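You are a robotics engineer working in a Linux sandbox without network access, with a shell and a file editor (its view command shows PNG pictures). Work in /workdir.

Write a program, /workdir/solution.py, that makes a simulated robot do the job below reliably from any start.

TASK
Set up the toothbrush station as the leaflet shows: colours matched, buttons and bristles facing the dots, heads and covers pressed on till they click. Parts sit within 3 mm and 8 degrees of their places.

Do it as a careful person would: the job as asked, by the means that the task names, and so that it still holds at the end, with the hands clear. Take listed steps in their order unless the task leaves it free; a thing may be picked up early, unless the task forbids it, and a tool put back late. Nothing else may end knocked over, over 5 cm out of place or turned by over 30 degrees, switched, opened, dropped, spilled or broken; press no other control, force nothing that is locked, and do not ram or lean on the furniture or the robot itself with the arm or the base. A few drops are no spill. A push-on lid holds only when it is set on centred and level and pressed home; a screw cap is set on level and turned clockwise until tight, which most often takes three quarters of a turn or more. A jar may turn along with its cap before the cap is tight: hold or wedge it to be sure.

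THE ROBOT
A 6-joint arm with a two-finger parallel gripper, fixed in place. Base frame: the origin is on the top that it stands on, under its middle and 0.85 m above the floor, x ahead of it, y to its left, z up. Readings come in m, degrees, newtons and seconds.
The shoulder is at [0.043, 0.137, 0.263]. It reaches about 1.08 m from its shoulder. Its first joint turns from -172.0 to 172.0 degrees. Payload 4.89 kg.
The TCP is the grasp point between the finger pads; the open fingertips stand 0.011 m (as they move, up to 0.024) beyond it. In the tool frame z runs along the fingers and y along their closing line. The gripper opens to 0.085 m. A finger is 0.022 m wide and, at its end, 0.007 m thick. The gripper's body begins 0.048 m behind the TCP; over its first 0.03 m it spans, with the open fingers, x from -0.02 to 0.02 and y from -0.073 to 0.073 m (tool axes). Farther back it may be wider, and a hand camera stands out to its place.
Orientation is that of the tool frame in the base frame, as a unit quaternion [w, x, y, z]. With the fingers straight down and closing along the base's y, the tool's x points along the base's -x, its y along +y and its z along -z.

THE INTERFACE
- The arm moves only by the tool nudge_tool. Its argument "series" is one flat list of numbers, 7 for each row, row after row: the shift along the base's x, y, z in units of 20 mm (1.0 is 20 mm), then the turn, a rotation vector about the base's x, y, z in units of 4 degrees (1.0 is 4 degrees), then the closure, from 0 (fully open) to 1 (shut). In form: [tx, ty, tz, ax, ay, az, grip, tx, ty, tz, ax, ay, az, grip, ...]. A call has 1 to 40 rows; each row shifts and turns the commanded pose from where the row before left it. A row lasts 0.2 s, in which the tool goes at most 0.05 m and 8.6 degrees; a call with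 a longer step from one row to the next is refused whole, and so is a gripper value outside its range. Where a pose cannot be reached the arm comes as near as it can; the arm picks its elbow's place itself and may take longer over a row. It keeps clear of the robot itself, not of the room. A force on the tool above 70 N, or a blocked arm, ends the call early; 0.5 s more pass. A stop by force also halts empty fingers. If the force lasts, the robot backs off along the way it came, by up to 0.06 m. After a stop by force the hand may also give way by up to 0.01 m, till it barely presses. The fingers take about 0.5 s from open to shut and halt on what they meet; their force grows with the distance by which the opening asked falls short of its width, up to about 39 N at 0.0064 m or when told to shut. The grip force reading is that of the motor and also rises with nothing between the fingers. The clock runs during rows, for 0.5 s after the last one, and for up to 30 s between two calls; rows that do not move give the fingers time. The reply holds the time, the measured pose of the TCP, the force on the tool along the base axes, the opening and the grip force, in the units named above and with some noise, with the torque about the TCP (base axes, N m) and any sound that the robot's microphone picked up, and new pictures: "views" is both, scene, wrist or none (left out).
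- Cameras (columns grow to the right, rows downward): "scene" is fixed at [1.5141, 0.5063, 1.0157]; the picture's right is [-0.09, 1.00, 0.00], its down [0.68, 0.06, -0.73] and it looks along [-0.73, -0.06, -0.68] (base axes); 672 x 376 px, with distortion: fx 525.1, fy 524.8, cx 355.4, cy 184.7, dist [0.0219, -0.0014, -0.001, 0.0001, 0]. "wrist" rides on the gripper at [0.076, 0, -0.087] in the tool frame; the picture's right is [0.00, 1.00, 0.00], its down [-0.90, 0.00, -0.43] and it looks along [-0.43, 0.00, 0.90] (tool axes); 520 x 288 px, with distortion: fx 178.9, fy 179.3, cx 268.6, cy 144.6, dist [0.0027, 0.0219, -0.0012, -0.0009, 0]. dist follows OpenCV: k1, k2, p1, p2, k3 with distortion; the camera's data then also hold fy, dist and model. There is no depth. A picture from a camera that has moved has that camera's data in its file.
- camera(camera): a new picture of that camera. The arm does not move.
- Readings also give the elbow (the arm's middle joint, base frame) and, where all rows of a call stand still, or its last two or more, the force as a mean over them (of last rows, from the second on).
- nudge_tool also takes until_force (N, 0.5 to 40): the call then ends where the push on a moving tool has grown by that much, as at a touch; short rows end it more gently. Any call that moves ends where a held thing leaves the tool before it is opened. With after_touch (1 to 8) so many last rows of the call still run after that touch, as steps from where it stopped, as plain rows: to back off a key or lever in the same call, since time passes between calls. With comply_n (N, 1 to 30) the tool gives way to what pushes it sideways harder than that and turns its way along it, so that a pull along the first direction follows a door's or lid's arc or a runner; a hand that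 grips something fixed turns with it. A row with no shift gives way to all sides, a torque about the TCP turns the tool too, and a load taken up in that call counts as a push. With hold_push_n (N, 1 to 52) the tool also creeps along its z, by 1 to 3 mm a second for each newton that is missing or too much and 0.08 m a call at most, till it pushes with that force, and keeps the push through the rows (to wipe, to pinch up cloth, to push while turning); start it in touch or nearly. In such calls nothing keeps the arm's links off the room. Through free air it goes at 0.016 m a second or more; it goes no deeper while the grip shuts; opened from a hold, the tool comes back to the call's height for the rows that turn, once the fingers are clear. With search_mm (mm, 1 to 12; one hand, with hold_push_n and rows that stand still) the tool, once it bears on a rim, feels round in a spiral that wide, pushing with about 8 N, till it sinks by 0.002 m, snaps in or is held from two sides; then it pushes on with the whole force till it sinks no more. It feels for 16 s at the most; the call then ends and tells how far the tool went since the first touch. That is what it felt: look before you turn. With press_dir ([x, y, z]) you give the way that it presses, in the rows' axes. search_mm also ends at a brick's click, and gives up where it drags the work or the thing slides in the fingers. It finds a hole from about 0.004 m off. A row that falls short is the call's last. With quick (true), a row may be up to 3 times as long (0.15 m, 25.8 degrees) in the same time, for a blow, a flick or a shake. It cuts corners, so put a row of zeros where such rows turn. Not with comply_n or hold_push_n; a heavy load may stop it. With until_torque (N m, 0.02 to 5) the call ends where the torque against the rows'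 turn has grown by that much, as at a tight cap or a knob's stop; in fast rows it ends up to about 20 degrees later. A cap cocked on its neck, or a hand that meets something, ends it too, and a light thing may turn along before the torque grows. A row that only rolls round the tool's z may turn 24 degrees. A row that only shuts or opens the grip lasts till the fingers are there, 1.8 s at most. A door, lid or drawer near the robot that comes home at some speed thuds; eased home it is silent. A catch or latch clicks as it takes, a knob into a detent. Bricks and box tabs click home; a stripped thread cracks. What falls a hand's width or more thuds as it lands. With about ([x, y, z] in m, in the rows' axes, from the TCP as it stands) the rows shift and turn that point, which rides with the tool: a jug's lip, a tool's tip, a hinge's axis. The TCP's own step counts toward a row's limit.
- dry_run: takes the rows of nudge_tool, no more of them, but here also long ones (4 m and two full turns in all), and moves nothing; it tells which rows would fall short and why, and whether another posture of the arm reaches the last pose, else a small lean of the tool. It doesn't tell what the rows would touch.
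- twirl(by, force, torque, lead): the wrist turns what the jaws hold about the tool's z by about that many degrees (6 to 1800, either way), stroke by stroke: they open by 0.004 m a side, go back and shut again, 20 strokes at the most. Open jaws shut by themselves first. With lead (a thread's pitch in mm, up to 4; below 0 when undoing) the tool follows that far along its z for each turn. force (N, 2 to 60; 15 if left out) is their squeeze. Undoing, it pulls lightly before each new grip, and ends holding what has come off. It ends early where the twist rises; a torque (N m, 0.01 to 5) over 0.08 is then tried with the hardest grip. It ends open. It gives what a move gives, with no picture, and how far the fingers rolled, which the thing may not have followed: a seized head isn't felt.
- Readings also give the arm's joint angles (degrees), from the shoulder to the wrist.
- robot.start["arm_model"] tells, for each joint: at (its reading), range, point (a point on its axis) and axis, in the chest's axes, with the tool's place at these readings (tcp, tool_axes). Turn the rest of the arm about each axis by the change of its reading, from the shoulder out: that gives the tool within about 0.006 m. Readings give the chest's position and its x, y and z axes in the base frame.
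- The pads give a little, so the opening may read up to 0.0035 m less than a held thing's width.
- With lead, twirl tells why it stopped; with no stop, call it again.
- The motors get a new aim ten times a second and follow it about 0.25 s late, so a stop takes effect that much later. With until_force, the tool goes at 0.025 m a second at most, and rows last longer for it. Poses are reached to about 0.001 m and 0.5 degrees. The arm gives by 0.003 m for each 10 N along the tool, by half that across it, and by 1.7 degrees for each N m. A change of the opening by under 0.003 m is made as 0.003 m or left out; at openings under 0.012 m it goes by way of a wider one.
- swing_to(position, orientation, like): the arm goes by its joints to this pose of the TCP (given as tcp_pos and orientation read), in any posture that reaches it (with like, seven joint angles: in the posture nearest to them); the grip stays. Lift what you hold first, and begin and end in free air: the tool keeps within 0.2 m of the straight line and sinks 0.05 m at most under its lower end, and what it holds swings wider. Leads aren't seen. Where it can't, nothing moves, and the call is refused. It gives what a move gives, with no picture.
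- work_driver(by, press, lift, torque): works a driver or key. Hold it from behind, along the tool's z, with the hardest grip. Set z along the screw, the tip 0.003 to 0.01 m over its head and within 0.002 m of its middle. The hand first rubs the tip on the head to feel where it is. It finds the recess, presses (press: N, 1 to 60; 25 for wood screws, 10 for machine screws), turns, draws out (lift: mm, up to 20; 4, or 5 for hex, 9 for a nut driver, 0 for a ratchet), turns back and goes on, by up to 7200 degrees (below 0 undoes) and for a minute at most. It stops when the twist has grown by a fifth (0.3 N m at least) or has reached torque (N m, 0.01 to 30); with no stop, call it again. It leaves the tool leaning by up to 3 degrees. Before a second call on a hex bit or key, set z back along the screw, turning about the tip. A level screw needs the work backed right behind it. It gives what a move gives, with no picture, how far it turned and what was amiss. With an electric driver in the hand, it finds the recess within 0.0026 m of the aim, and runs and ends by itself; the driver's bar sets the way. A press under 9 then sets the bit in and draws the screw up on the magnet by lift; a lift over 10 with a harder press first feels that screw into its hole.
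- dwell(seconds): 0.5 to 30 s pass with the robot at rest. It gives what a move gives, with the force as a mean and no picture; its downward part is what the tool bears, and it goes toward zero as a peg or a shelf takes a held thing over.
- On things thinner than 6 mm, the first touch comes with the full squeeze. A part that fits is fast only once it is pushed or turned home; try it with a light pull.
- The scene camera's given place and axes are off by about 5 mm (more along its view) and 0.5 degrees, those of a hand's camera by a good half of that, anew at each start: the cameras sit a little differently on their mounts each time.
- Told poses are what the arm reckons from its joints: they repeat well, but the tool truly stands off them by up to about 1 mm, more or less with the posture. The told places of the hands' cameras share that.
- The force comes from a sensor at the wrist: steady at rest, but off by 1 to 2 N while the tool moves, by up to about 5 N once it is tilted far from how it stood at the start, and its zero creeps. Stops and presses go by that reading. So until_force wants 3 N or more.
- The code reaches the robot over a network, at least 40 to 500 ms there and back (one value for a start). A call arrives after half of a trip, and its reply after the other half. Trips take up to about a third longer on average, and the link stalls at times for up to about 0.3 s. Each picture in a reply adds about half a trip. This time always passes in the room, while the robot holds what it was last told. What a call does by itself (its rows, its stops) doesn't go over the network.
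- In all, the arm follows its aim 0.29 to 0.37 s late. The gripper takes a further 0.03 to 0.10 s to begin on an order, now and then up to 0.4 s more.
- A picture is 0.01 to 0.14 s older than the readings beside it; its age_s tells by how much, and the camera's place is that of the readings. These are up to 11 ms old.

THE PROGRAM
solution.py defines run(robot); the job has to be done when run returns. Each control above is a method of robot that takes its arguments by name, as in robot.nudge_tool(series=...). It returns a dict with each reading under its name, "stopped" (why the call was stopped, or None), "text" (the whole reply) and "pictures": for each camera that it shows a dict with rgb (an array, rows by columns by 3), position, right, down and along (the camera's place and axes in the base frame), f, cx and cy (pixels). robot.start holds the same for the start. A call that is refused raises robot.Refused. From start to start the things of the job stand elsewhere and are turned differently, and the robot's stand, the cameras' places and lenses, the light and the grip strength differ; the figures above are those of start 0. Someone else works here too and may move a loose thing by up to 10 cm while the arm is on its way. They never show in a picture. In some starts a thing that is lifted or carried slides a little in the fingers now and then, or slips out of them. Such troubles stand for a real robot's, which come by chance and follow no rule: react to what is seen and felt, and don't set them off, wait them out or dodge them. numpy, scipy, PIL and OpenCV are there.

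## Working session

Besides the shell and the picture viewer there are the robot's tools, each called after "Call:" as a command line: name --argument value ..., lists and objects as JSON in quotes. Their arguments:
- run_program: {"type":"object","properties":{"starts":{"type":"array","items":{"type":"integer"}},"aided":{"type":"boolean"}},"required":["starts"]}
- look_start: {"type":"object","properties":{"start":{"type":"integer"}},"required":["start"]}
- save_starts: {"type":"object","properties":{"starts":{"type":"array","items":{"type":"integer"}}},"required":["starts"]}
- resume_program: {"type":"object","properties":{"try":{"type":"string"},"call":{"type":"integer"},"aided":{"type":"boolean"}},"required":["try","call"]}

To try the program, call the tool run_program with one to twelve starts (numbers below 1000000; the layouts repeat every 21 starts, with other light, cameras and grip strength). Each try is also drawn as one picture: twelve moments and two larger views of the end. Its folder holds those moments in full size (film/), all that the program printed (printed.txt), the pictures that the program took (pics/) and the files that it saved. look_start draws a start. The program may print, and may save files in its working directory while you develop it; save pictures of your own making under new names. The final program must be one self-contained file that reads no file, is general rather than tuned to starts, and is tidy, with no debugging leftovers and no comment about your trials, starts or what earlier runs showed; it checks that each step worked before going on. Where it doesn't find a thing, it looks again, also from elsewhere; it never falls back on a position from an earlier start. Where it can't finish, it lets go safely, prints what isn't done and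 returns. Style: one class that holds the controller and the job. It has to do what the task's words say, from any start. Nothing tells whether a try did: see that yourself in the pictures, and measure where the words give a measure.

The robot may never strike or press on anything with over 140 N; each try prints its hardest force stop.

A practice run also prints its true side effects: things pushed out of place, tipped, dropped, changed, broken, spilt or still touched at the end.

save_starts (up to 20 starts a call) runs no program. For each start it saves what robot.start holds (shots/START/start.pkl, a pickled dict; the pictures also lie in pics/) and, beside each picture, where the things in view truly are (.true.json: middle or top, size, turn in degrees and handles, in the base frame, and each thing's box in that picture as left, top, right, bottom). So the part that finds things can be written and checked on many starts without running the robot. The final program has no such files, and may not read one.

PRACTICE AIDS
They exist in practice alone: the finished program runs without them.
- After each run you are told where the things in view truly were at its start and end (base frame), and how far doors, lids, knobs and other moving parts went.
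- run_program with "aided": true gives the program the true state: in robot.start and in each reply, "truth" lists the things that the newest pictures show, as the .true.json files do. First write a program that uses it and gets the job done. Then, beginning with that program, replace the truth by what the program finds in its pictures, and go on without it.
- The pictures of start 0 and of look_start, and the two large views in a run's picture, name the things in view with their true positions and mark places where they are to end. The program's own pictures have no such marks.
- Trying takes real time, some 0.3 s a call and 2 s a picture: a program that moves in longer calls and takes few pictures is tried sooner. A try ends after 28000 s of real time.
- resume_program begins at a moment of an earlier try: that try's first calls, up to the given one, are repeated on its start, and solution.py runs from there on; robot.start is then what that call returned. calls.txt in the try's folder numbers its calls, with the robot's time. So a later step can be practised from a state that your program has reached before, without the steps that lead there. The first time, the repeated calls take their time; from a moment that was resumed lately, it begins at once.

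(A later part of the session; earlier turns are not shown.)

```bash
cd /workdir; ls; cat build.sh; wc -l src/* dev/*
```

```text
build.sh
dev
pics
runs
shots
solution.py
src
start0
tmp
#!/bin/bash
cd /workdir; cat src/*.py ${1:-dev/foot_final.py} > solution.py; python3 -c "import ast;ast.parse(open('solution.py').read())"; wc -l solution.py
     60 src/00_head.py
    280 src/10_arm.py
     40 src/20_look.py
    287 src/30_vision.py
      0 dev/__pycache__
     36 dev/base.py
     29 dev/cam.py
     25 dev/foot_data.py
     27 dev/foot_show.py
     39 dev/off.py
     16 dev/show.py
     18 dev/truth.py
    857 totalwc: dev/__pycache__: Is a directory
```

```bash
cd /workdir; cat src/00_head.py src/10_arm.py
```

```text
"""Sets up the toothbrush station as its leaflet shows."""
from types import SimpleNamespace

import cv2
import numpy as np
from scipy import ndimage
from scipy.spatial.transform import Rotation

UP = np.array([0.0, 0.0, 1.0])

# The dock and its deck plate, seen with the dots toward -y: wells and pins as (x, y, radius).
WELLS = {"blue handle": (-0.062, -0.0345, 0.014), "pink handle": (0.0, -0.0345, 0.014),
         "green handle": (0.062, -0.0345, 0.014), "cup": (-0.04, 0.0275, 0.026), "tube": (0.045, 0.0275, 0.015)}
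PINS = [(-0.088, -0.004, 0.004), (0.088, -0.004, 0.004)]
COLOURS = ("blue", "pink", "green")
COVERS = ("first cover", "second cover", "third cover")

# The leaflet's face from the middle of its foot, and the middle of the brown top view printed on it.
LEAFLET = np.eye(4)
LEAFLET[:3, :3] = Rotation.from_euler("x", 65, degrees=True).as_matrix()
LEAFLET_PANEL = (0.1045, 0.0425)

# Paints: hue (degrees) and least saturation in the plane of log R/G and log B/G, and the mix that shows their edges.
PAINTS = {"blue": (137, 0.8, (-0.6, -0.4, 1)), "pink": (29, 0.55, (0.8, -1, 0.2)), "green": (-147, 0.55, (-0.6, 1, -0.4)),
          "red": (-7, 0.7, (1, -0.5, -0.5)), "wood": (-68, 0.5, (0.7, 0.3, -1))}

# The room a part takes, from its foot up: (from z, to z, half width, half depth, is round).
BULK = {
    "dock": [(0, 0.035, 0.1, 0.0625, False)],
    "leaflet": [(0, 0.08, 0, 0, False)],
    "plate": [(0, 0.006, 0.1, 0.0625, False)],
    "cup": [(0, 0.085, 0.028, 0.028, True)],
    "tube": [(0, 0.055, 0.015, 0.015, True), (0.055, 0.09, 0.019, 0.01, False), (0.09, 0.124, 0.0215, 0.006, False)],
    "handle": [(0, 0.112, 0.0132, 0.0132, True), (0.112, 0.139, 0.005, 0.005, True)],
    "ring": [(0, 0.008, 0.01, 0.01, True)],
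    "head": [(0, 0.064, 0.007, 0.007, True)],
    "cover": [(0, 0.047, 0.013, 0.013, True)],
}


class Setback(Exception):
    """A step did not work out."""


class Station:
    def __init__(self, robot):
        self.robot = robot
        self.poses, self.fixtures, self.sounds = {}, {}, []
        self.held, self.in_hand = None, None
        self.bench, self.mount, self.white, self.models = np.eye(4), np.eye(4), np.ones(3), {}
        self.read_arm()
        self.note(robot.start)
        self.aim, self.closure = self.tool, 0.0
        self.first = self.view_of(robot.start["pictures"]["wrist"])
        self.eye = np.linalg.inv(self.tool) @ self.first.told

    @staticmethod
    def kind(name):
        return name.split()[-1]

    # ------------------------------------------------------------------ geometry

    @staticmethod
    def unit(v):
        v = np.asarray(v, float)
        return v / np.maximum(np.linalg.norm(v, axis=-1, keepdims=True), 1e-12)

    @staticmethod
    def pose(position=(0, 0, 0), rotation=np.eye(3)):
        """A 4x4 pose from a position and a rotation matrix."""
        T = np.eye(4)
        T[:3, :3], T[:3, 3] = rotation, position
        return T

    @staticmethod
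    def spin(axis, degrees):
        return Rotation.from_rotvec(np.asarray(axis, float) * np.radians(degrees)).as_matrix()

    @staticmethod
    def moved(T, shift):
        T = T.copy()
        T[..., :3, 3] += shift
        return T

    @staticmethod
    def apply(T, points):
        return np.asarray(points, float) @ T[:3, :3].T + T[:3, 3]

    @staticmethod
    def heading(T):
        return np.degrees(np.arctan2(T[1, 0], T[0, 0]))

    @staticmethod
    def tilt(T):
        return np.degrees(np.arccos(np.clip(T[2, 2], -1, 1)))

    @staticmethod
    def wrap(degrees):
        return (degrees + 180) % 360 - 180

    def upright(self, position, heading=0.0):
        return self.pose(position, self.spin(UP, heading))

    def hand(self, azimuth, lean=0.0, flip=False):
        """Tool rotation: fingers leaning toward the azimuth, camera behind them unless flipped."""
        R = self.spin(UP, azimuth) @ self.spin([0, 1, 0], 180 - lean)
        return R @ self.spin(UP, 180) if flip else R

    @staticmethod
    def tip(gap):
        """How far the fingertips stand beyond the TCP at an opening."""
        return np.sqrt(0.0572 ** 2 - (gap / 2 - 0.0055) ** 2) - 0.0326

    # ---------------------------------------------------------------- kinematics

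    def read_arm(self):
        model = self.robot.start["arm_model"]
        point, axis = np.array(model["point"]), np.array(model["axis"])
        across = lambda v: np.linalg.norm(v - axis[1] * (v @ axis[1]))
        self.hub = point[0] + np.round(self.robot.start["chest position"], 3)
        self.upper, self.fore = across(point[3] - point[1]), across(point[4] - point[3])
        self.side = (point[5] - point[0]) @ axis[1]
        self.neck = abs((point[6] - point[5]) @ axis[5])
        self.shank = (np.array(model["tcp"]) - point[5]) @ axis[6]
        self.limits = np.delete(np.array(model["range"]), 2, axis=0) + [3, -3]
        self.limits[2] = 12, 152
        self.limits[4] = 22, 135

    def solve(self, T):
        """Joint angles (elbow up) of a stack of tool poses; NaN where out of range."""
        z = T[..., :3, 2]
        wrist = T[..., :3, 3] - self.shank * z - self.hub
        with np.errstate(invalid="ignore"):
            pan = np.arctan2(wrist[..., 1], wrist[..., 0]) - np.arcsin(
                self.side / np.hypot(wrist[..., 0], wrist[..., 1]))
            out = np.stack([np.cos(pan), np.sin(pan), 0 * pan], -1)
            left = np.cross(UP, out)
            neck = self.unit(np.cross(z, left))
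            end = wrist - self.neck * neck
            r, h = (end * out).sum(-1), end[..., 2]
            elbow = np.arccos((r * r + h * h - self.upper ** 2 - self.fore ** 2) / (2 * self.upper * self.fore))
            lift = np.arctan2(r, h) - np.arctan2(self.fore * np.sin(elbow), self.upper + self.fore * np.cos(elbow))
            pitch = np.arctan2(-neck[..., 2], (neck * out).sum(-1))
            roll = np.arctan2((T[..., :3, 1] * neck).sum(-1), -(T[..., :3, 0] * neck).sum(-1))
            q = np.degrees(np.stack([pan, lift, elbow, lift + elbow - pitch,
                                     np.arccos((z * left).sum(-1)), roll], -1))
            q[~((q >= self.limits[:, 0]) & (q <= self.limits[:, 1])).all(-1)] = np.nan
        return q

    def forward(self, q):
        """Tool poses of a stack of joint angles, and the balls that fill the arm's links."""
        pan, lift, elbow, bend, yaw, roll = np.radians(q).T[..., None]
        out = np.hstack([np.cos(pan), np.sin(pan), 0 * pan])
        left = np.cross(UP, out)
        ray = lambda angle: np.sin(angle) * out + np.cos(angle) * UP
        joint = self.hub + self.upper * ray(lift)
        end = joint + self.fore * ray(lift + elbow)
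        neck = ray(lift + elbow - bend + np.pi / 2)
        z = np.cos(yaw) * left + np.sin(yaw) * np.cross(left, neck)
        x = -np.cos(roll) * neck - np.sin(roll) * np.cross(z, neck)
        wrist = end + self.side * left + self.neck * neck
        T = np.tile(np.eye(4), (len(q), 1, 1))
        T[:, :3] = np.stack([x, np.cross(z, x), z, wrist + self.shank * z], -1)
        links = [(self.hub + self.side * left, joint + self.side * left, 0.06, 8),
                 (joint + self.side * left, joint, 0.065, 3), (joint, end, 0.047, 10),
                 (end - 0.025 * left, end + self.side * left, 0.044, 5),
                 (end + self.side * left - 0.025 * neck, wrist, 0.044, 4)]
        balls = [np.linspace(a, b, n, axis=1) for a, b, _, n in links]
        return T, np.concatenate(balls, 1), np.concatenate([[r] * n for _, _, r, n in links])

    # ----------------------------------------------------------------- clearance

    def hand_balls(self, gap):
        """Balls (x, y, z, radius in the tool frame) that fill the gripper and its camera."""
        y, z = gap / 2, self.tip(gap)
        hinge = np.array([0, y + 0.024, z - 0.051, 0.012])
        crank = np.array([0, 0.056 + 0.07 * gap, -0.066 - 0.26 * gap, 0.012])
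        finger = [[x, y + 0.0035, z - d, 0.0037] for x in (-0.0078, 0, 0.0078) for d in (0.0035, 0.012, 0.021, 0.03)]
        finger += [[0, y + 0.0075, z - d, 0.0068] for d in (0.012, 0.022, 0.032)]
        finger += [[x, y + 0.011, z - 0.046, 0.0115] for x in (-0.007, 0.007)]
        finger += [[x, y / 2 + 0.011, z / 2 - 0.06, 0.0105] for x in (-0.01, 0.01)]
        finger += list(np.linspace(hinge, crank, 4)) + [[0, 0.012, -0.072, 0.024], [0, 0.03, -0.088, 0.02]]
        body = [[0, 0, -d, 0.042] for d in (0.115, 0.145, 0.175, 0.205, 0.235, 0.265)]
        body += [[0.083, 0, -0.102, 0.026], [0.05, 0, -0.115, 0.016], [-0.043, 0, -0.105, 0.028]]
        return np.vstack([finger, np.array(finger) * [1, -1, 1, 1], body])

    def solids(self, skip=()):
        """What the hand must miss: (pose, half sizes, is round) of the fixtures and of the known parts."""
        found = [solid for name, group in self.fixtures.items() if name not in skip for solid in group]
        for name, T in self.poses.items():
            if name not in skip and name != self.held:
                found += [(T @ self.pose([0, 0, (low + high) / 2]), np.array([x, y, (high - low) / 2]), is_round)
                          for low, high, x, y, is_round in BULK[self.kind(name)]]
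        return found

    def distance(self, points, skip=()):
        """Distance from points to the nearest solid or the worktop."""
        flat = points.reshape(-1, 3)
        best = flat[:, 2].copy()
        for T, half, is_round in self.solids(skip):
            near = np.flatnonzero(np.abs(flat - T[:3, 3]).max(1) < np.linalg.norm(half) + 0.11)
            d = np.abs((flat[near] - T[:3, 3]) @ T[:3, :3])
            d = np.stack([np.hypot(d[:, 0], d[:, 1]), d[:, 2]], 1) - half[1:] if is_round else d - half
            best[near] = np.minimum(best[near], np.linalg.norm(np.maximum(d, 0), axis=1) + np.minimum(d.max(1), 0))
        return best.reshape(points.shape[:-1])

    def clearance(self, q, gap, skip=(), load=None):
        """Free space round the hand, the arm and a load (balls in the tool frame) at each set of joint angles."""
        free = np.full(len(q), -1.0)
        good = ~np.isnan(q).any(1)
        if good.any():
            T, links, radii = self.forward(q[good])
            balls = self.hand_balls(gap) if load is None else np.vstack([self.hand_balls(gap), load])
            points = np.einsum("nij,kj->nki", T[:, :3, :3], balls[:, :3]) + T[:, None, :3, 3]
            room = self.distance(np.concatenate([points, links], 1), skip) - np.r_[balls[:, 3], radii + 0.008]
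            free[good] = room.min(1)
        return free

    def load(self):
        """Balls that fill the held part, in the tool frame."""
        if self.held is None:
            return None
        balls = []
        for low, high, x, y, is_round in BULK[self.kind(self.held)]:
            r = max(min(x, y, (high - low) / 2), 0.006)
            span = lambda a, b: np.linspace(a + r, b - r, max(1, int(np.ceil((b - a) / (1.6 * r)))))
            balls += [[i, j, k, r] for i in span(-x, x) for j in span(-y, y) for k in span(low, high)
                      if not is_round or np.hypot(i, j) <= max(x - 0.9 * r, 0.6 * r)]
        balls = np.array(balls)
        return np.c_[self.apply(self.in_hand, balls[:, :3]), balls[:, 3]]

    # -------------------------------------------------------------------- motion

    def note(self, reply):
        self.reading = reply
        w, x, y, z = reply["orientation"]
        self.tool = self.pose(reply["tcp_pos"], Rotation.from_quat([x, y, z, w]).as_matrix())
        self.gap = reply["finger_gap"]
        self.sounds += [line for line in reply["text"].splitlines() if line.startswith("sound")]
        return reply

    def follow(self, path, **options):
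        """Command a list of tool poses, one row each; returns why the arm stopped early, or None."""
        for first in range(0, len(path), 40):
            rows = []
            for T in path[first:first + 40]:
                turn = Rotation.from_matrix(T[:3, :3] @ self.aim[:3, :3].T).as_rotvec(degrees=True)
                rows += [*((T[:3, 3] - self.aim[:3, 3]) / 0.02), *(turn / 4), self.closure]
                self.aim = T
            stopped = self.note(self.robot.nudge_tool(series=[round(float(v), 5) for v in rows], **options))["stopped"]
            if stopped or "hold_push_n" in options:
                self.aim = self.pose(self.tool[:3, 3], self.aim[:3, :3] if self.angle_to(self.aim) < 2 else self.tool[:3, :3])
                return stopped
        return None

    def angle_to(self, T):
        return Rotation.from_matrix(T[:3, :3] @ self.tool[:3, :3].T).magnitude() * 180 / np.pi

    def segment(self, start, goal, step):
        """Poses along a straight line, at most a step apart."""
        turn = Rotation.from_matrix(goal[:3, :3] @ start[:3, :3].T).as_rotvec()
        shift = goal[:3, 3] - start[:3, 3]
        n = max(1, int(np.ceil(max(np.linalg.norm(shift) / step, np.degrees(np.linalg.norm(turn)) / 6) - 1e-6)))
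        return [self.pose(start[:3, 3] + shift * k / n, Rotation.from_rotvec(turn * k / n).as_matrix() @ start[:3, :3])
                for k in range(1, n + 1)]

    def glide(self, goal, step=0.015, rest=0, **options):
        """Go straight to a pose and rest there for some rows."""
        return self.follow(self.segment(self.aim, goal, step) + [goal] * rest, **options)

    def shift(self, by, step=0.015, rest=0, **options):
        return self.glide(self.moved(self.aim, by), step, rest, **options)

    def settle(self, goal):
        """Come to rest exactly on a nearby pose: the arm follows a short last step best."""
        for _ in range(3):
            self.follow(self.segment(self.aim, self.moved(goal, 0.005 * UP), 0.01) + [goal] * 5)
            self.aim = self.tool
            if np.linalg.norm(self.tool[:3, 3] - goal[:3, 3]) < 0.00035 and self.angle_to(goal) < 0.5:
                break

    def set_gap(self, gap):
        self.closure = float(np.clip(1 - gap / 0.085, 0, 1))
        self.follow([self.aim] * 2)

    def joints(self):
        return np.delete(np.array(self.reading["joint angles"], float), 2)

    def sweep(self, a, b, step=0.03, degrees=7.5):
        """Joint angles from a to b, so close that the tool makes at most one step between them."""
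        T = self.forward(np.linspace(a, b, 13))[0]
        turns = Rotation.from_matrix(T[1:, :3, :3] @ T[:-1, :3, :3].transpose(0, 2, 1)).magnitude()
        pace = max(np.linalg.norm(np.diff(T[:, :3, 3], axis=0), axis=1).max() / step,
                   np.degrees(turns.max()) / degrees, np.abs(b - a).max() / 12 / 9)
        return np.linspace(a, b, int(np.ceil(12 * pace)) + 1)

    def route(self, goal):
        """Joint angles of the corners of a clear way to a tool pose, or None."""
        here, there, load = self.joints(), self.solve(goal[None])[0], self.load()
        if np.isnan(there).any():
            return None
        room = lambda q: self.clearance(q, self.gap, load=load)
        ends = room(np.array([here, there]))

        def clear(a, b):
            q = self.sweep(a, b, 0.012, 4)
            tool = self.forward(q)[0][:, :3, 3]
            need = np.full(len(q), 0.018)
            for T, start in zip((self.tool, goal), ends):
                need = np.minimum(need, start - 0.002 + 0.15 * np.linalg.norm(tool - T[:3, 3], axis=1))
            return (room(q) >= need).all()

        def escapes(q, T):
            inward = self.unit((self.hub - T[:3, 3]) * [1, 1, 0])
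            front = -self.bench[:3, 1]
            shifts = [UP * h + side for h in (0.03, 0.07, 0.12, 0.18, 0.25)
                      for side in (0, inward * h * 0.4, inward * h * 0.9, front * h * 0.5)]
            ways = self.solve(np.array([self.moved(T, s) for s in shifts + [-T[:3, 2] * d for d in (0.05, 0.12)]]))
            return [q] + [w for w in ways if not np.isnan(w).any() and abs(w[5] - q[5]) < 60 and clear(q, w)]

        if clear(here, there):
            return [here, there]
        ways = [[here, a, b, there] for a in escapes(here, self.tool) for b in escapes(there, goal)]
        ways.sort(key=lambda way: np.linalg.norm(np.diff(self.forward(np.array(way))[0][:, :3, 3], axis=0), axis=1).sum())
        return next((way for way in ways if clear(way[1], way[2])), None)

    def travel(self, goal, rest=2):
        """Go to a tool pose by a clear way; False if there is none."""
        way = self.route(goal)
        if way is None:
            return False
        path = []
        for a, b in zip(way, way[1:]):
            if np.abs(b - a).max() > 0.01:
                leg = list(self.forward(self.sweep(a, b))[0][1:])
                path += leg + leg[-1:]
        stopped = self.follow(path[:-1] + [goal] * (1 + rest))
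        if stopped:
            raise Setback("the arm was stopped on its way: " + stopped)
        return True
```

```bash
cd /workdir; cat src/20_look.py src/30_vision.py
```

```text
    # ------------------------------------------------------------------ pictures

    def snap(self):
        """A picture of the hand's camera, with what the hand was doing."""
        picture = self.robot.camera(camera="wrist")["pictures"]["wrist"]
        return self.view_of(picture)

    def view_of(self, picture):
        told = self.pose(picture["position"], Rotation.from_matrix(
            np.array([picture["right"], picture["down"], picture["along"]]).T).as_matrix())
        return SimpleNamespace(rgb=picture["rgb"], told=told, tool=self.tool, gap=self.gap, load=self.load(), maps={},
                               focal=np.array([picture["f"], picture["fy"]]), dist=picture["dist"],
                               centre=np.array([picture["cx"], picture["cy"]]))

    def look(self, target, count=2, spot=(0.02, 0, 0.06), skip=(), seen=(), leans=(0, 15, 30, 45, 60), prefer=None):
        """Pictures of a point from clear places on different sides; spot is where it lies in the tool frame."""
        eye = self.eye
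        hands = np.array([self.hand(self.heading(self.bench) + azimuth, lean, flip) for azimuth in range(0, 360, 15)
                          for lean in leans for flip in (False, True) if lean or not flip])
        scales = np.repeat([1, 1.25, 1.6, 2.1], len(hands))
        T = np.array([self.pose(target - R @ (eye[:3, 3] + k * (spot - eye[:3, 3])), R)
                      for R, k in zip(np.tile(hands, (4, 1, 1)), scales)])
        q = self.solve(T)
        eyes = (T @ eye)[:, :3, 3]
        sight = self.distance(np.linspace(target, eyes, 16, axis=1)[:, 1:], skip).min(1)
        usable = (self.clearance(q, self.gap, load=self.load()) > 0.014) & (eyes[:, 2] > target[2] + 0.03)
        rays = self.unit(eyes - target)
        base = 2 * (scales - 1) + (1 + T[:, 2, 2]) + 3 * (sight < 0.004) + (0 if prefer is None else prefer(rays))
        views = []
        while len(views) < count and usable.any():
            cost = base + np.abs(q - self.joints()).max(1) / 150
            for view in [*seen, *views]:
                apart = np.degrees(np.arccos(np.clip(rays @ self.unit(view.told[:3, 3] - target), -1, 1)))
                cost = cost + np.clip(42 - apart, 0, None) / 12
            best = np.argmin(np.where(usable, cost, np.inf))
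            usable[best] = False
            if self.travel(T[best], rest=4):
                views.append(self.snap())
        return views

    def balance(self, view):
        """Take the worktop, the brightest wide thing in view, for white."""
        light = self.linear(view.rgb).reshape(-1, 3)[view.rgb.max(2).ravel() < 250]
        light = light[light.sum(1) > np.percentile(light.sum(1), 80)]
        self.white = np.median(light / light[:, 1:2], axis=0)

    @staticmethod
    def linear(rgb):
        return (rgb.astype(np.float32) / 255) ** 2.2

    def project(self, view, points):
        """Pixels of points; far outside the picture for what the camera cannot see."""
        eye = view.told @ self.mount
        local = (points - eye[:3, 3]) @ eye[:3, :3]
        depth = np.maximum(local[..., 2], 1e-3)
        x, y = np.clip(local[..., 0] / depth, -3, 3), np.clip(local[..., 1] / depth, -3, 3)
        k1, k2, p1, p2, k3 = view.dist
        r = x * x + y * y
        gain = 1 + r * (k1 + r * (k2 + r * k3))
        pixels = np.stack([x * gain + 2 * p1 * x * y + p2 * (r + 2 * x * x),
                           y * gain + p1 * (r + 2 * y * y) + 2 * p2 * x * y], -1) * view.focal + view.centre
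        return np.where(local[..., 2:] > 0.02, pixels, -1e3)

    @staticmethod
    def sample(image, pixels, outside=0.0):
        grid = pixels.astype(np.float32).reshape(-1, pixels.shape[-2], 2)
        values = cv2.remap(image, grid, None, cv2.INTER_LINEAR, borderValue=outside)
        return values.reshape(pixels.shape[:-1] + image.shape[2:])

    def layer(self, view, key):
        """A map worked out from a picture, kept for further use."""
        if key not in view.maps:
            what, _, paint = key.partition(" ")
            view.maps[key] = np.float32(getattr(self, what + "_map")(view, paint))
        return view.maps[key]

    def light_map(self, view, blur):
        light = self.linear(view.rgb) / self.white
        return cv2.GaussianBlur(light / np.percentile(light[..., 1], 85), (0, 0), float(blur))

    def free_map(self, view, what):
        """Where the hand, or its load, leaves the view free."""
        free = np.ones(view.rgb.shape[:2], np.float32)
        balls = self.hand_balls(view.gap) if what == "hand" else view.load
        if balls is not None:
            centres = self.apply(view.tool, balls[:, :3])
            eye = view.told @ self.mount
            depths = (centres - eye[:3, 3]) @ eye[:3, 2]
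            for pixel, depth, radius in zip(self.project(view, centres), depths, balls[:, 3]):
                if depth > 0.04 and radius < 0.04:
                    cv2.circle(free, tuple(int(v) for v in pixel), int(view.focal[0] * (radius + 0.003) / depth + 2), 0, -1)
        return free

    def match_map(self, view, paint):
        """How much each pixel looks like a paint, from 0 to 1."""
        light = self.layer(view, "light 1.3" if paint == "clear" else "light 0.6") + 0.012
        a, b = np.log(light[..., 0] / light[..., 1]), np.log(light[..., 2] / light[..., 1])
        ramp = lambda value, low, high: np.clip((value - low) / (high - low), 0, 1)
        if paint == "dark":
            return ramp(-light[..., 1], -0.42, -0.26) * ramp(-np.hypot(a, b), -0.8, -0.5)
        if paint == "shade":
            return ramp(np.log(light[..., 1]), -3.5, 0.3)
        if paint == "pale":
            return ramp(light[..., 1], 0.15, 0.35) * ramp(-np.hypot(a - 0.02, b + 0.03), -0.2, -0.1)
        if paint == "clear":
            plausible = ramp(b, -0.08, 0.0) * ramp(-b, -0.36, -0.26) * ramp(a, -0.42, -0.3) * ramp(light[..., 1], 0.22, 0.34)
            return ramp(-a - 0.7 * b, 0.0, 0.11) * plausible
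        hue, least, _ = PAINTS[paint]
        off = np.abs(self.wrap(np.degrees(np.arctan2(b, a)) - hue))
        return ramp(np.hypot(a, b), 0.6 * least, 1.3 * least) * ramp(-off, -26, -16)

    def edge_map(self, view, paint):
        """A map that drops at the border of a paint."""
        light = self.layer(view, "light 0.6")
        if paint.startswith("not "):
            return -self.layer(view, "edge " + paint[4:])
        if paint == "clear":
            return np.dstack([self.layer(view, "match clear"), np.log(light[..., 1] + 0.02)])
        if paint in PAINTS:
            return light @ np.float32(PAINTS[paint][2])
        return light.mean(2) * (-1 if paint == "dark" else 1)

    # -------------------------------------------------------------- part outlines

    def lathe(self, rows, place=np.eye(4), box=None):
        """Edges of a turned or box-like shape. A row is (z, radius or half sizes, paint of the face that follows)."""
        corners = [np.r_[np.broadcast_to(size, 2), z] for z, size, _ in rows]
        profile, paints, sharp = [], [], []
        for a, b, (_, _, paint) in zip(corners, corners[1:], rows):
            n = int(np.ceil(max(abs(b[2] - a[2]) / 0.003, 1)))
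            profile += list(np.linspace(a, b, n, endpoint=False))
            paints += [paint] * n
            sharp += [True] + [False] * (n - 1)
        profile, paints = np.array(profile + corners[-1:]), np.array(paints)
        if box:
            u, v = (np.linspace(-1, 1, n, endpoint=False) for n in box)
            loop = np.vstack([np.c_[u, -u ** 0], np.c_[v ** 0, v], np.c_[-u, u ** 0], np.c_[-v ** 0, -v]])
        else:
            angles = np.linspace(0, 2 * np.pi, 40, endpoint=False)
            loop = np.c_[np.cos(angles), np.sin(angles)]
        here = self.apply(place, profile[:, None] * np.c_[loop, np.ones(len(loop))])
        ahead = np.roll(here, -1, 1)
        centre = (here[:-1] + here[1:] + ahead[:-1] + ahead[1:]) / 4
        normal = self.unit(np.cross(ahead[:-1] - here[1:], ahead[1:] - here[:-1]))
        paint = np.repeat(paints[:, None], len(loop), 1)
        faces = (centre, normal, paint)
        lengthwise = [(here[:-1] + here[1:]) / 2, here[1:] - here[:-1],
                      *(np.stack([f, np.roll(f, 1, 1)], 2) for f in faces)]
        round_it = [part[sharp[1:]] for part in [(here + ahead)[1:-1] / 2, (ahead - here)[1:-1],
                                                 *(np.stack([f[:-1], f[1:]], 2) for f in faces)]]
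        edges = [np.concatenate([a.reshape(-1, *a.shape[2:]), b.reshape(-1, *b.shape[2:])])
                 for a, b in zip(lengthwise, round_it)]
        return edges, (np.linalg.inv(place), profile, bool(box))

    def shapes(self, name):
        """The painted shapes of a part. No edge is taken from a face painted '' or from beside one painted 'mute'."""
        kind, colour = self.kind(name), name.split()[0]
        at = lambda x, y, z=0.0: self.pose([x, y, z])
        facing = lambda y, z, lean=0.0: self.pose([0, y, z], self.spin([1, 0, 0], 90 - lean))
        slab = lambda half, z, paint, side: [(0, 0, "mute"), (0, half, side), (z, half, paint), (z, 0, "")]
        bore = lambda r, z, depth, paint, wall: [(z, r + 0.003, paint), (z, r, wall), (z - depth, r, "")]
        if kind == "dock":
            return [self.lathe(slab((0.1, 0.0625), 0.035, "dark", "mute"), box=(30, 20))] + [
                self.lathe(bore(r - 0.0003, 0.035, 0.002, "bright", ""), at(x, y)) for x, y, r in WELLS.values()]
        if kind == "plate":
            return [self.lathe(slab((0.1, 0.0625), 0.006, "wood", "mute"), box=(30, 20))] + [
                self.lathe(bore(r + 0.0003, 0.006, 0.003, "wood", "mute"), at(x, y)) for x, y, r in WELLS.values()]
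        if kind == "leaflet":
            return [self.lathe(slab((0.056, 0.035), 0.0002, "wood", ""), LEAFLET @ at(*LEAFLET_PANEL), box=(16, 10))]
        if kind == "cup":
            return [self.lathe([(0, 0, "any"), (0, 0.0245, "any"), (0.085, 0.0285, "any"), (0.085, 0.0262, ""),
                                (0.004, 0.0225, ""), (0.004, 0, "")])]
        if kind == "tube":
            return [self.lathe([(0, 0, "red"), (0, (0.0128, 0.0103), "red"), (0.002, (0.0139, 0.0113), "red"),
                                (0.027, (0.0139, 0.0113), "any"), (0.027, (0.0135, 0.011), "any"),
                                (0.05, (0.0148, 0.0102), "any"), (0.08, (0.0178, 0.008), "any"),
                                (0.1, (0.02, 0.0045), "any"), (0.124, (0.0215, 0.0004), "any"), (0.124, 0, "")]),
                    self.lathe(slab((0.0118, 0.0175), 0.0004, "red", ""), facing(-0.0098, 0.0635, 4), box=(8, 12))]
        if kind == "handle":
            return [self.lathe([(0, 0, ""), (0, 0.012, ""), (0.003, 0.0132, ""), (0.011, 0.0132, colour),
                                (0.076, 0.0129, colour), (0.095, 0.0122, colour), (0.113, 0.0101, colour),
                                (0.113, 0.0059, ""), (0.121, 0.0059, ""), (0.121, 0.0017, ""), (0.139, 0.0017, ""),
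                                (0.139, 0, "")]),
                    self.lathe(slab((0.006, 0.0215), 0.002, "not " + colour, "not " + colour),
                               facing(-0.012, 0.0685), box=(4, 14))]
        if kind == "ring":
            return [self.lathe([(0, 0.008, colour), (0, 0.01, colour), (0.008, 0.01, colour), (0.008, 0.0063, colour),
                                (0, 0.0063, colour), (0, 0.008, "")])]
        if kind == "head":
            return [self.lathe([(0, 0, ""), (0, 0.0068, ""), (0.0025, 0.0068, colour), (0.016, 0.0068, "any"),
                                (0.02, 0.0065, "any"), (0.038, 0.0037, "any"), (0.052, 0.0032, ""), (0.052, 0, "")]),
                    self.lathe(slab(0.006, 0.004, "", ""), facing(0.002, 0.058)),
                    self.lathe([(0, 0, ""), (0, 0.0055, colour), (0.006, 0.0055, colour), (0.006, 0, "")],
                               facing(-0.002, 0.058))]
        return [self.lathe([(0, 0, "clear"), (0, 0.013, "clear"), (0.043, 0.013, "clear"), (0.047, 0.01, "clear"),
                            (0.047, 0, "")])]

    def model(self, name):
        if name not in self.models:
            edges, bodies = zip(*self.shapes(name))
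            self.models[name] = [np.concatenate(parts) for parts in zip(*edges)], bodies
        return self.models[name]

    def inside(self, name, points):
        """Which points, in the part's frame, lie within its round shapes."""
        hit = np.zeros(points.shape[:-1], bool)
        for inverse, profile, is_box in [] if name in ("dock", "plate") else self.model(name)[1]:
            if is_box:
                continue
            p = self.apply(inverse, points)
            top = np.argmax(profile[:, 2]) + 1
            within = lambda wall, margin: sum((p[..., k] / np.maximum(
                np.interp(p[..., 2], wall[:, 2], wall[:, k], 0, 0) + margin, 1e-6)) ** 2 for k in (0, 1)) < 1
            hollow = within(profile[:top - 1:-1], 0.0003) if self.kind(name) in ("ring", "cup") else False
            hit |= within(profile[:top], -0.0004) & ~np.array(hollow)
        return hit

    def outline(self, name, T, view):
        """The borders of a part's paints that a picture should show: points, pixels, outward directions, paints."""
        points, tangents, centres, normals, paints = self.model(name)[0]
        eye = (view.told @ self.mount)[:3, 3]
        local_eye = self.apply(np.linalg.inv(T), eye)
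        front = np.einsum("nkj,nj->nk", normals, local_eye - points) > 0
        shown = np.where(front, paints, "")
        rank = (shown != "") * 1 + ((shown != "") & (shown != "any"))
        keep = np.flatnonzero((shown[:, 0] != shown[:, 1]) & (shown != "mute").all(1))
        side = rank[keep].argmax(1)
        points, tangents, paints = points[keep], self.unit(tangents[keep]), shown[keep, side]
        inward = self.unit(centres[keep, side] - points)
        rays = points[:, None] + self.unit(local_eye - points)[:, None] * np.geomspace(0.0015, 0.09, 16)[:, None]
        hidden = self.inside(name, rays).any(1)
        hidden |= (self.distance(self.apply(T, rays[:, ::2]), (name, "trays", "clutter")) < -0.0015).any(1)
        pixels, along, within = (self.project(view, self.apply(T, points + d)) for d in (0, 2e-4 * tangents, 2e-4 * inward))
        outward = self.unit((along - pixels)[:, ::-1] * [1, -1])
        outward *= np.sign(((pixels - within) * outward).sum(1))[:, None]
        points = self.apply(T, points)
        in_tool = self.apply(np.linalg.inv(view.tool), points)
        free = (np.abs(in_tool[:, 1]) < view.gap / 2 + 0.001) & (in_tool[:, 2] > -0.025) & (name == self.held)
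        if len(points):
            free |= self.sample(self.layer(view, "free hand"), pixels) > 0.99
            free &= (self.sample(self.layer(view, "free load"), pixels) > 0.99) | (name == self.held)
        use = free & ~hidden & (pixels > 5).all(1) & (pixels < np.array(view.rgb.shape[1::-1]) - 6).all(1)
        use &= np.linalg.norm(along - pixels, axis=1) > 0.25 * 2e-4 * view.focal[0] / np.linalg.norm(points - eye, axis=1)
        return points[use], pixels[use], outward[use], paints[use]

    # -------------------------------------------------------------------- fitting

    def find_edges(self, view, pixels, outward, paints, reach):
        """How far out (pixels) each border really lies, and how far that can be trusted."""
        steps = np.arange(-reach - 1, reach + 1.01, 0.5)
        grid = pixels[:, None] + steps[:, None] * outward[:, None]
        sideways = outward[:, None, ::-1] * [1, -1]
        offsets, trust = np.zeros(len(pixels)), np.zeros(len(pixels))
        for paint in set(paints):
            these = paints == paint
            image = self.layer(view, "edge " + paint)
            values = sum(self.sample(image, grid[these] + k * sideways[these]) for k in (-1, 0, 1)) / 3
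            drop = values[:, :-2] - values[:, 2:]
            if paint == "any":
                drop = np.abs(drop)
            elif paint == "clear":
                drop = np.maximum(drop[..., 0] + 0.02, 0) * (0.03 + np.minimum(np.abs(drop[..., 1]), 0.15))
            best = np.clip((drop * np.exp(-0.5 * (steps[1:-1] / (reach + 0.5)) ** 2)).argmax(1), 1, drop.shape[1] - 2)
            before, peak, after = (drop[np.arange(len(best)), best + k] for k in (-1, 0, 1))
            fine = np.clip((before - after) / np.minimum(2 * (before + after - 2 * peak), -1e-9), -1, 1)
            offsets[these] = steps[best + 1] + 0.5 * fine
            floor = {"clear": 0.003, "bright": 0.008}.get(paint, 0.015)
            trust[these] = np.clip(peak / max(0.6 * np.median(peak), floor), 0, 1) ** 2 * (0.4 if paint == "any" else 1)
        return offsets, trust

    def fit(self, parts, views, reach=0.005, calibrate=False):
        """Fit outlines to pictures. parts: name -> (pose, axes, leeway along and about these axes).

        Returns name -> (pose, share of the outline that was found)."""
        names = list(parts)
        poses = {name: parts[name][0].copy() for name in names}
        leeway = np.concatenate([np.array(parts[name][2]) * np.repeat([1, np.pi / 180], 3) for name in names]
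                                + [[0.004] * 3 + [0.007] * 3] * calibrate)
        total, shares = np.zeros(len(leeway)), {}
        for narrow in (1, 1, 0.7, 0.5, 0.35, 0.25, 0.2, 0.15):
            rows, offsets, weights, scales = [], [], [], []
            for k, name in enumerate(names):
                axes, found = parts[name][1], []
                pivot = self.middle(name, poses[name])
                for view in views:
                    points, pixels, outward, paints = self.outline(name, poses[name], view)
                    if len(points) < 4:
                        continue
                    eye = view.told @ self.mount
                    pull = np.stack([((self.project(view, points + d) - pixels) * outward).sum(1)
                                     for d in 1e-5 * np.eye(3)], 1) / 1e-5
                    span = np.round(2 * max(narrow * reach * np.median(np.linalg.norm(pull, axis=1)), 2)) / 2
                    offset, trust = self.find_edges(view, pixels, outward, paints, span)
                    row = np.zeros((len(points), len(leeway)))
                    row[:, 6 * k:6 * k + 6] = np.hstack([pull @ axes, np.cross(points - pivot, pull) @ axes])
                    if calibrate:
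                        row[:, -6:] = -np.hstack([pull @ eye[:3, :3], np.cross(points - eye[:3, 3], pull) @ eye[:3, :3]])
                    rows.append(row * leeway)
                    offsets.append(offset)
                    weights.append(trust * min(1, 60 / len(points)))
                    scales.append(np.full(len(points), 0.3 * span))
                    found.append((np.abs(offset) < 1.1) & (trust > 0.2))
                shares[name] = np.concatenate(found).mean() if sum(map(len, found)) >= 20 else 0.0
            if not rows:
                break
            rows, offsets, weights, scales = map(np.concatenate, (rows, offsets, weights, scales))
            step = np.zeros(len(leeway))
            for k in range(6):
                weight = weights / (1 + ((offsets - rows @ step) / (scales * max(1, 4 - 1.5 * k))) ** 2)
                step = np.linalg.solve(rows.T @ (rows * weight[:, None]) + np.eye(len(step)),
                                       rows.T @ (offsets * weight) - total)
            total += step
            step = (step * leeway).reshape(-1, 6)
            for name, move in zip(names, step):
                axes, pivot = parts[name][1], self.middle(name, poses[name])
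                turn = Rotation.from_rotvec(axes @ move[3:]).as_matrix()
                poses[name] = self.pose(pivot + axes @ move[:3] - turn @ pivot, turn) @ poses[name]
            if calibrate:
                self.mount = self.mount @ self.pose(step[-1, :3], Rotation.from_rotvec(step[-1, 3:]).as_matrix())
        return {name: (poses[name], shares[name]) for name in names}

    def middle(self, name, T):
        return self.apply(T, [0, 0, BULK[self.kind(name)][-1][1] / 2])

    def refine(self, name, T, views, leeway, axes=np.eye(3), reach=0.005):
        return self.fit({name: (T, axes, leeway)}, views, reach)[name]
```

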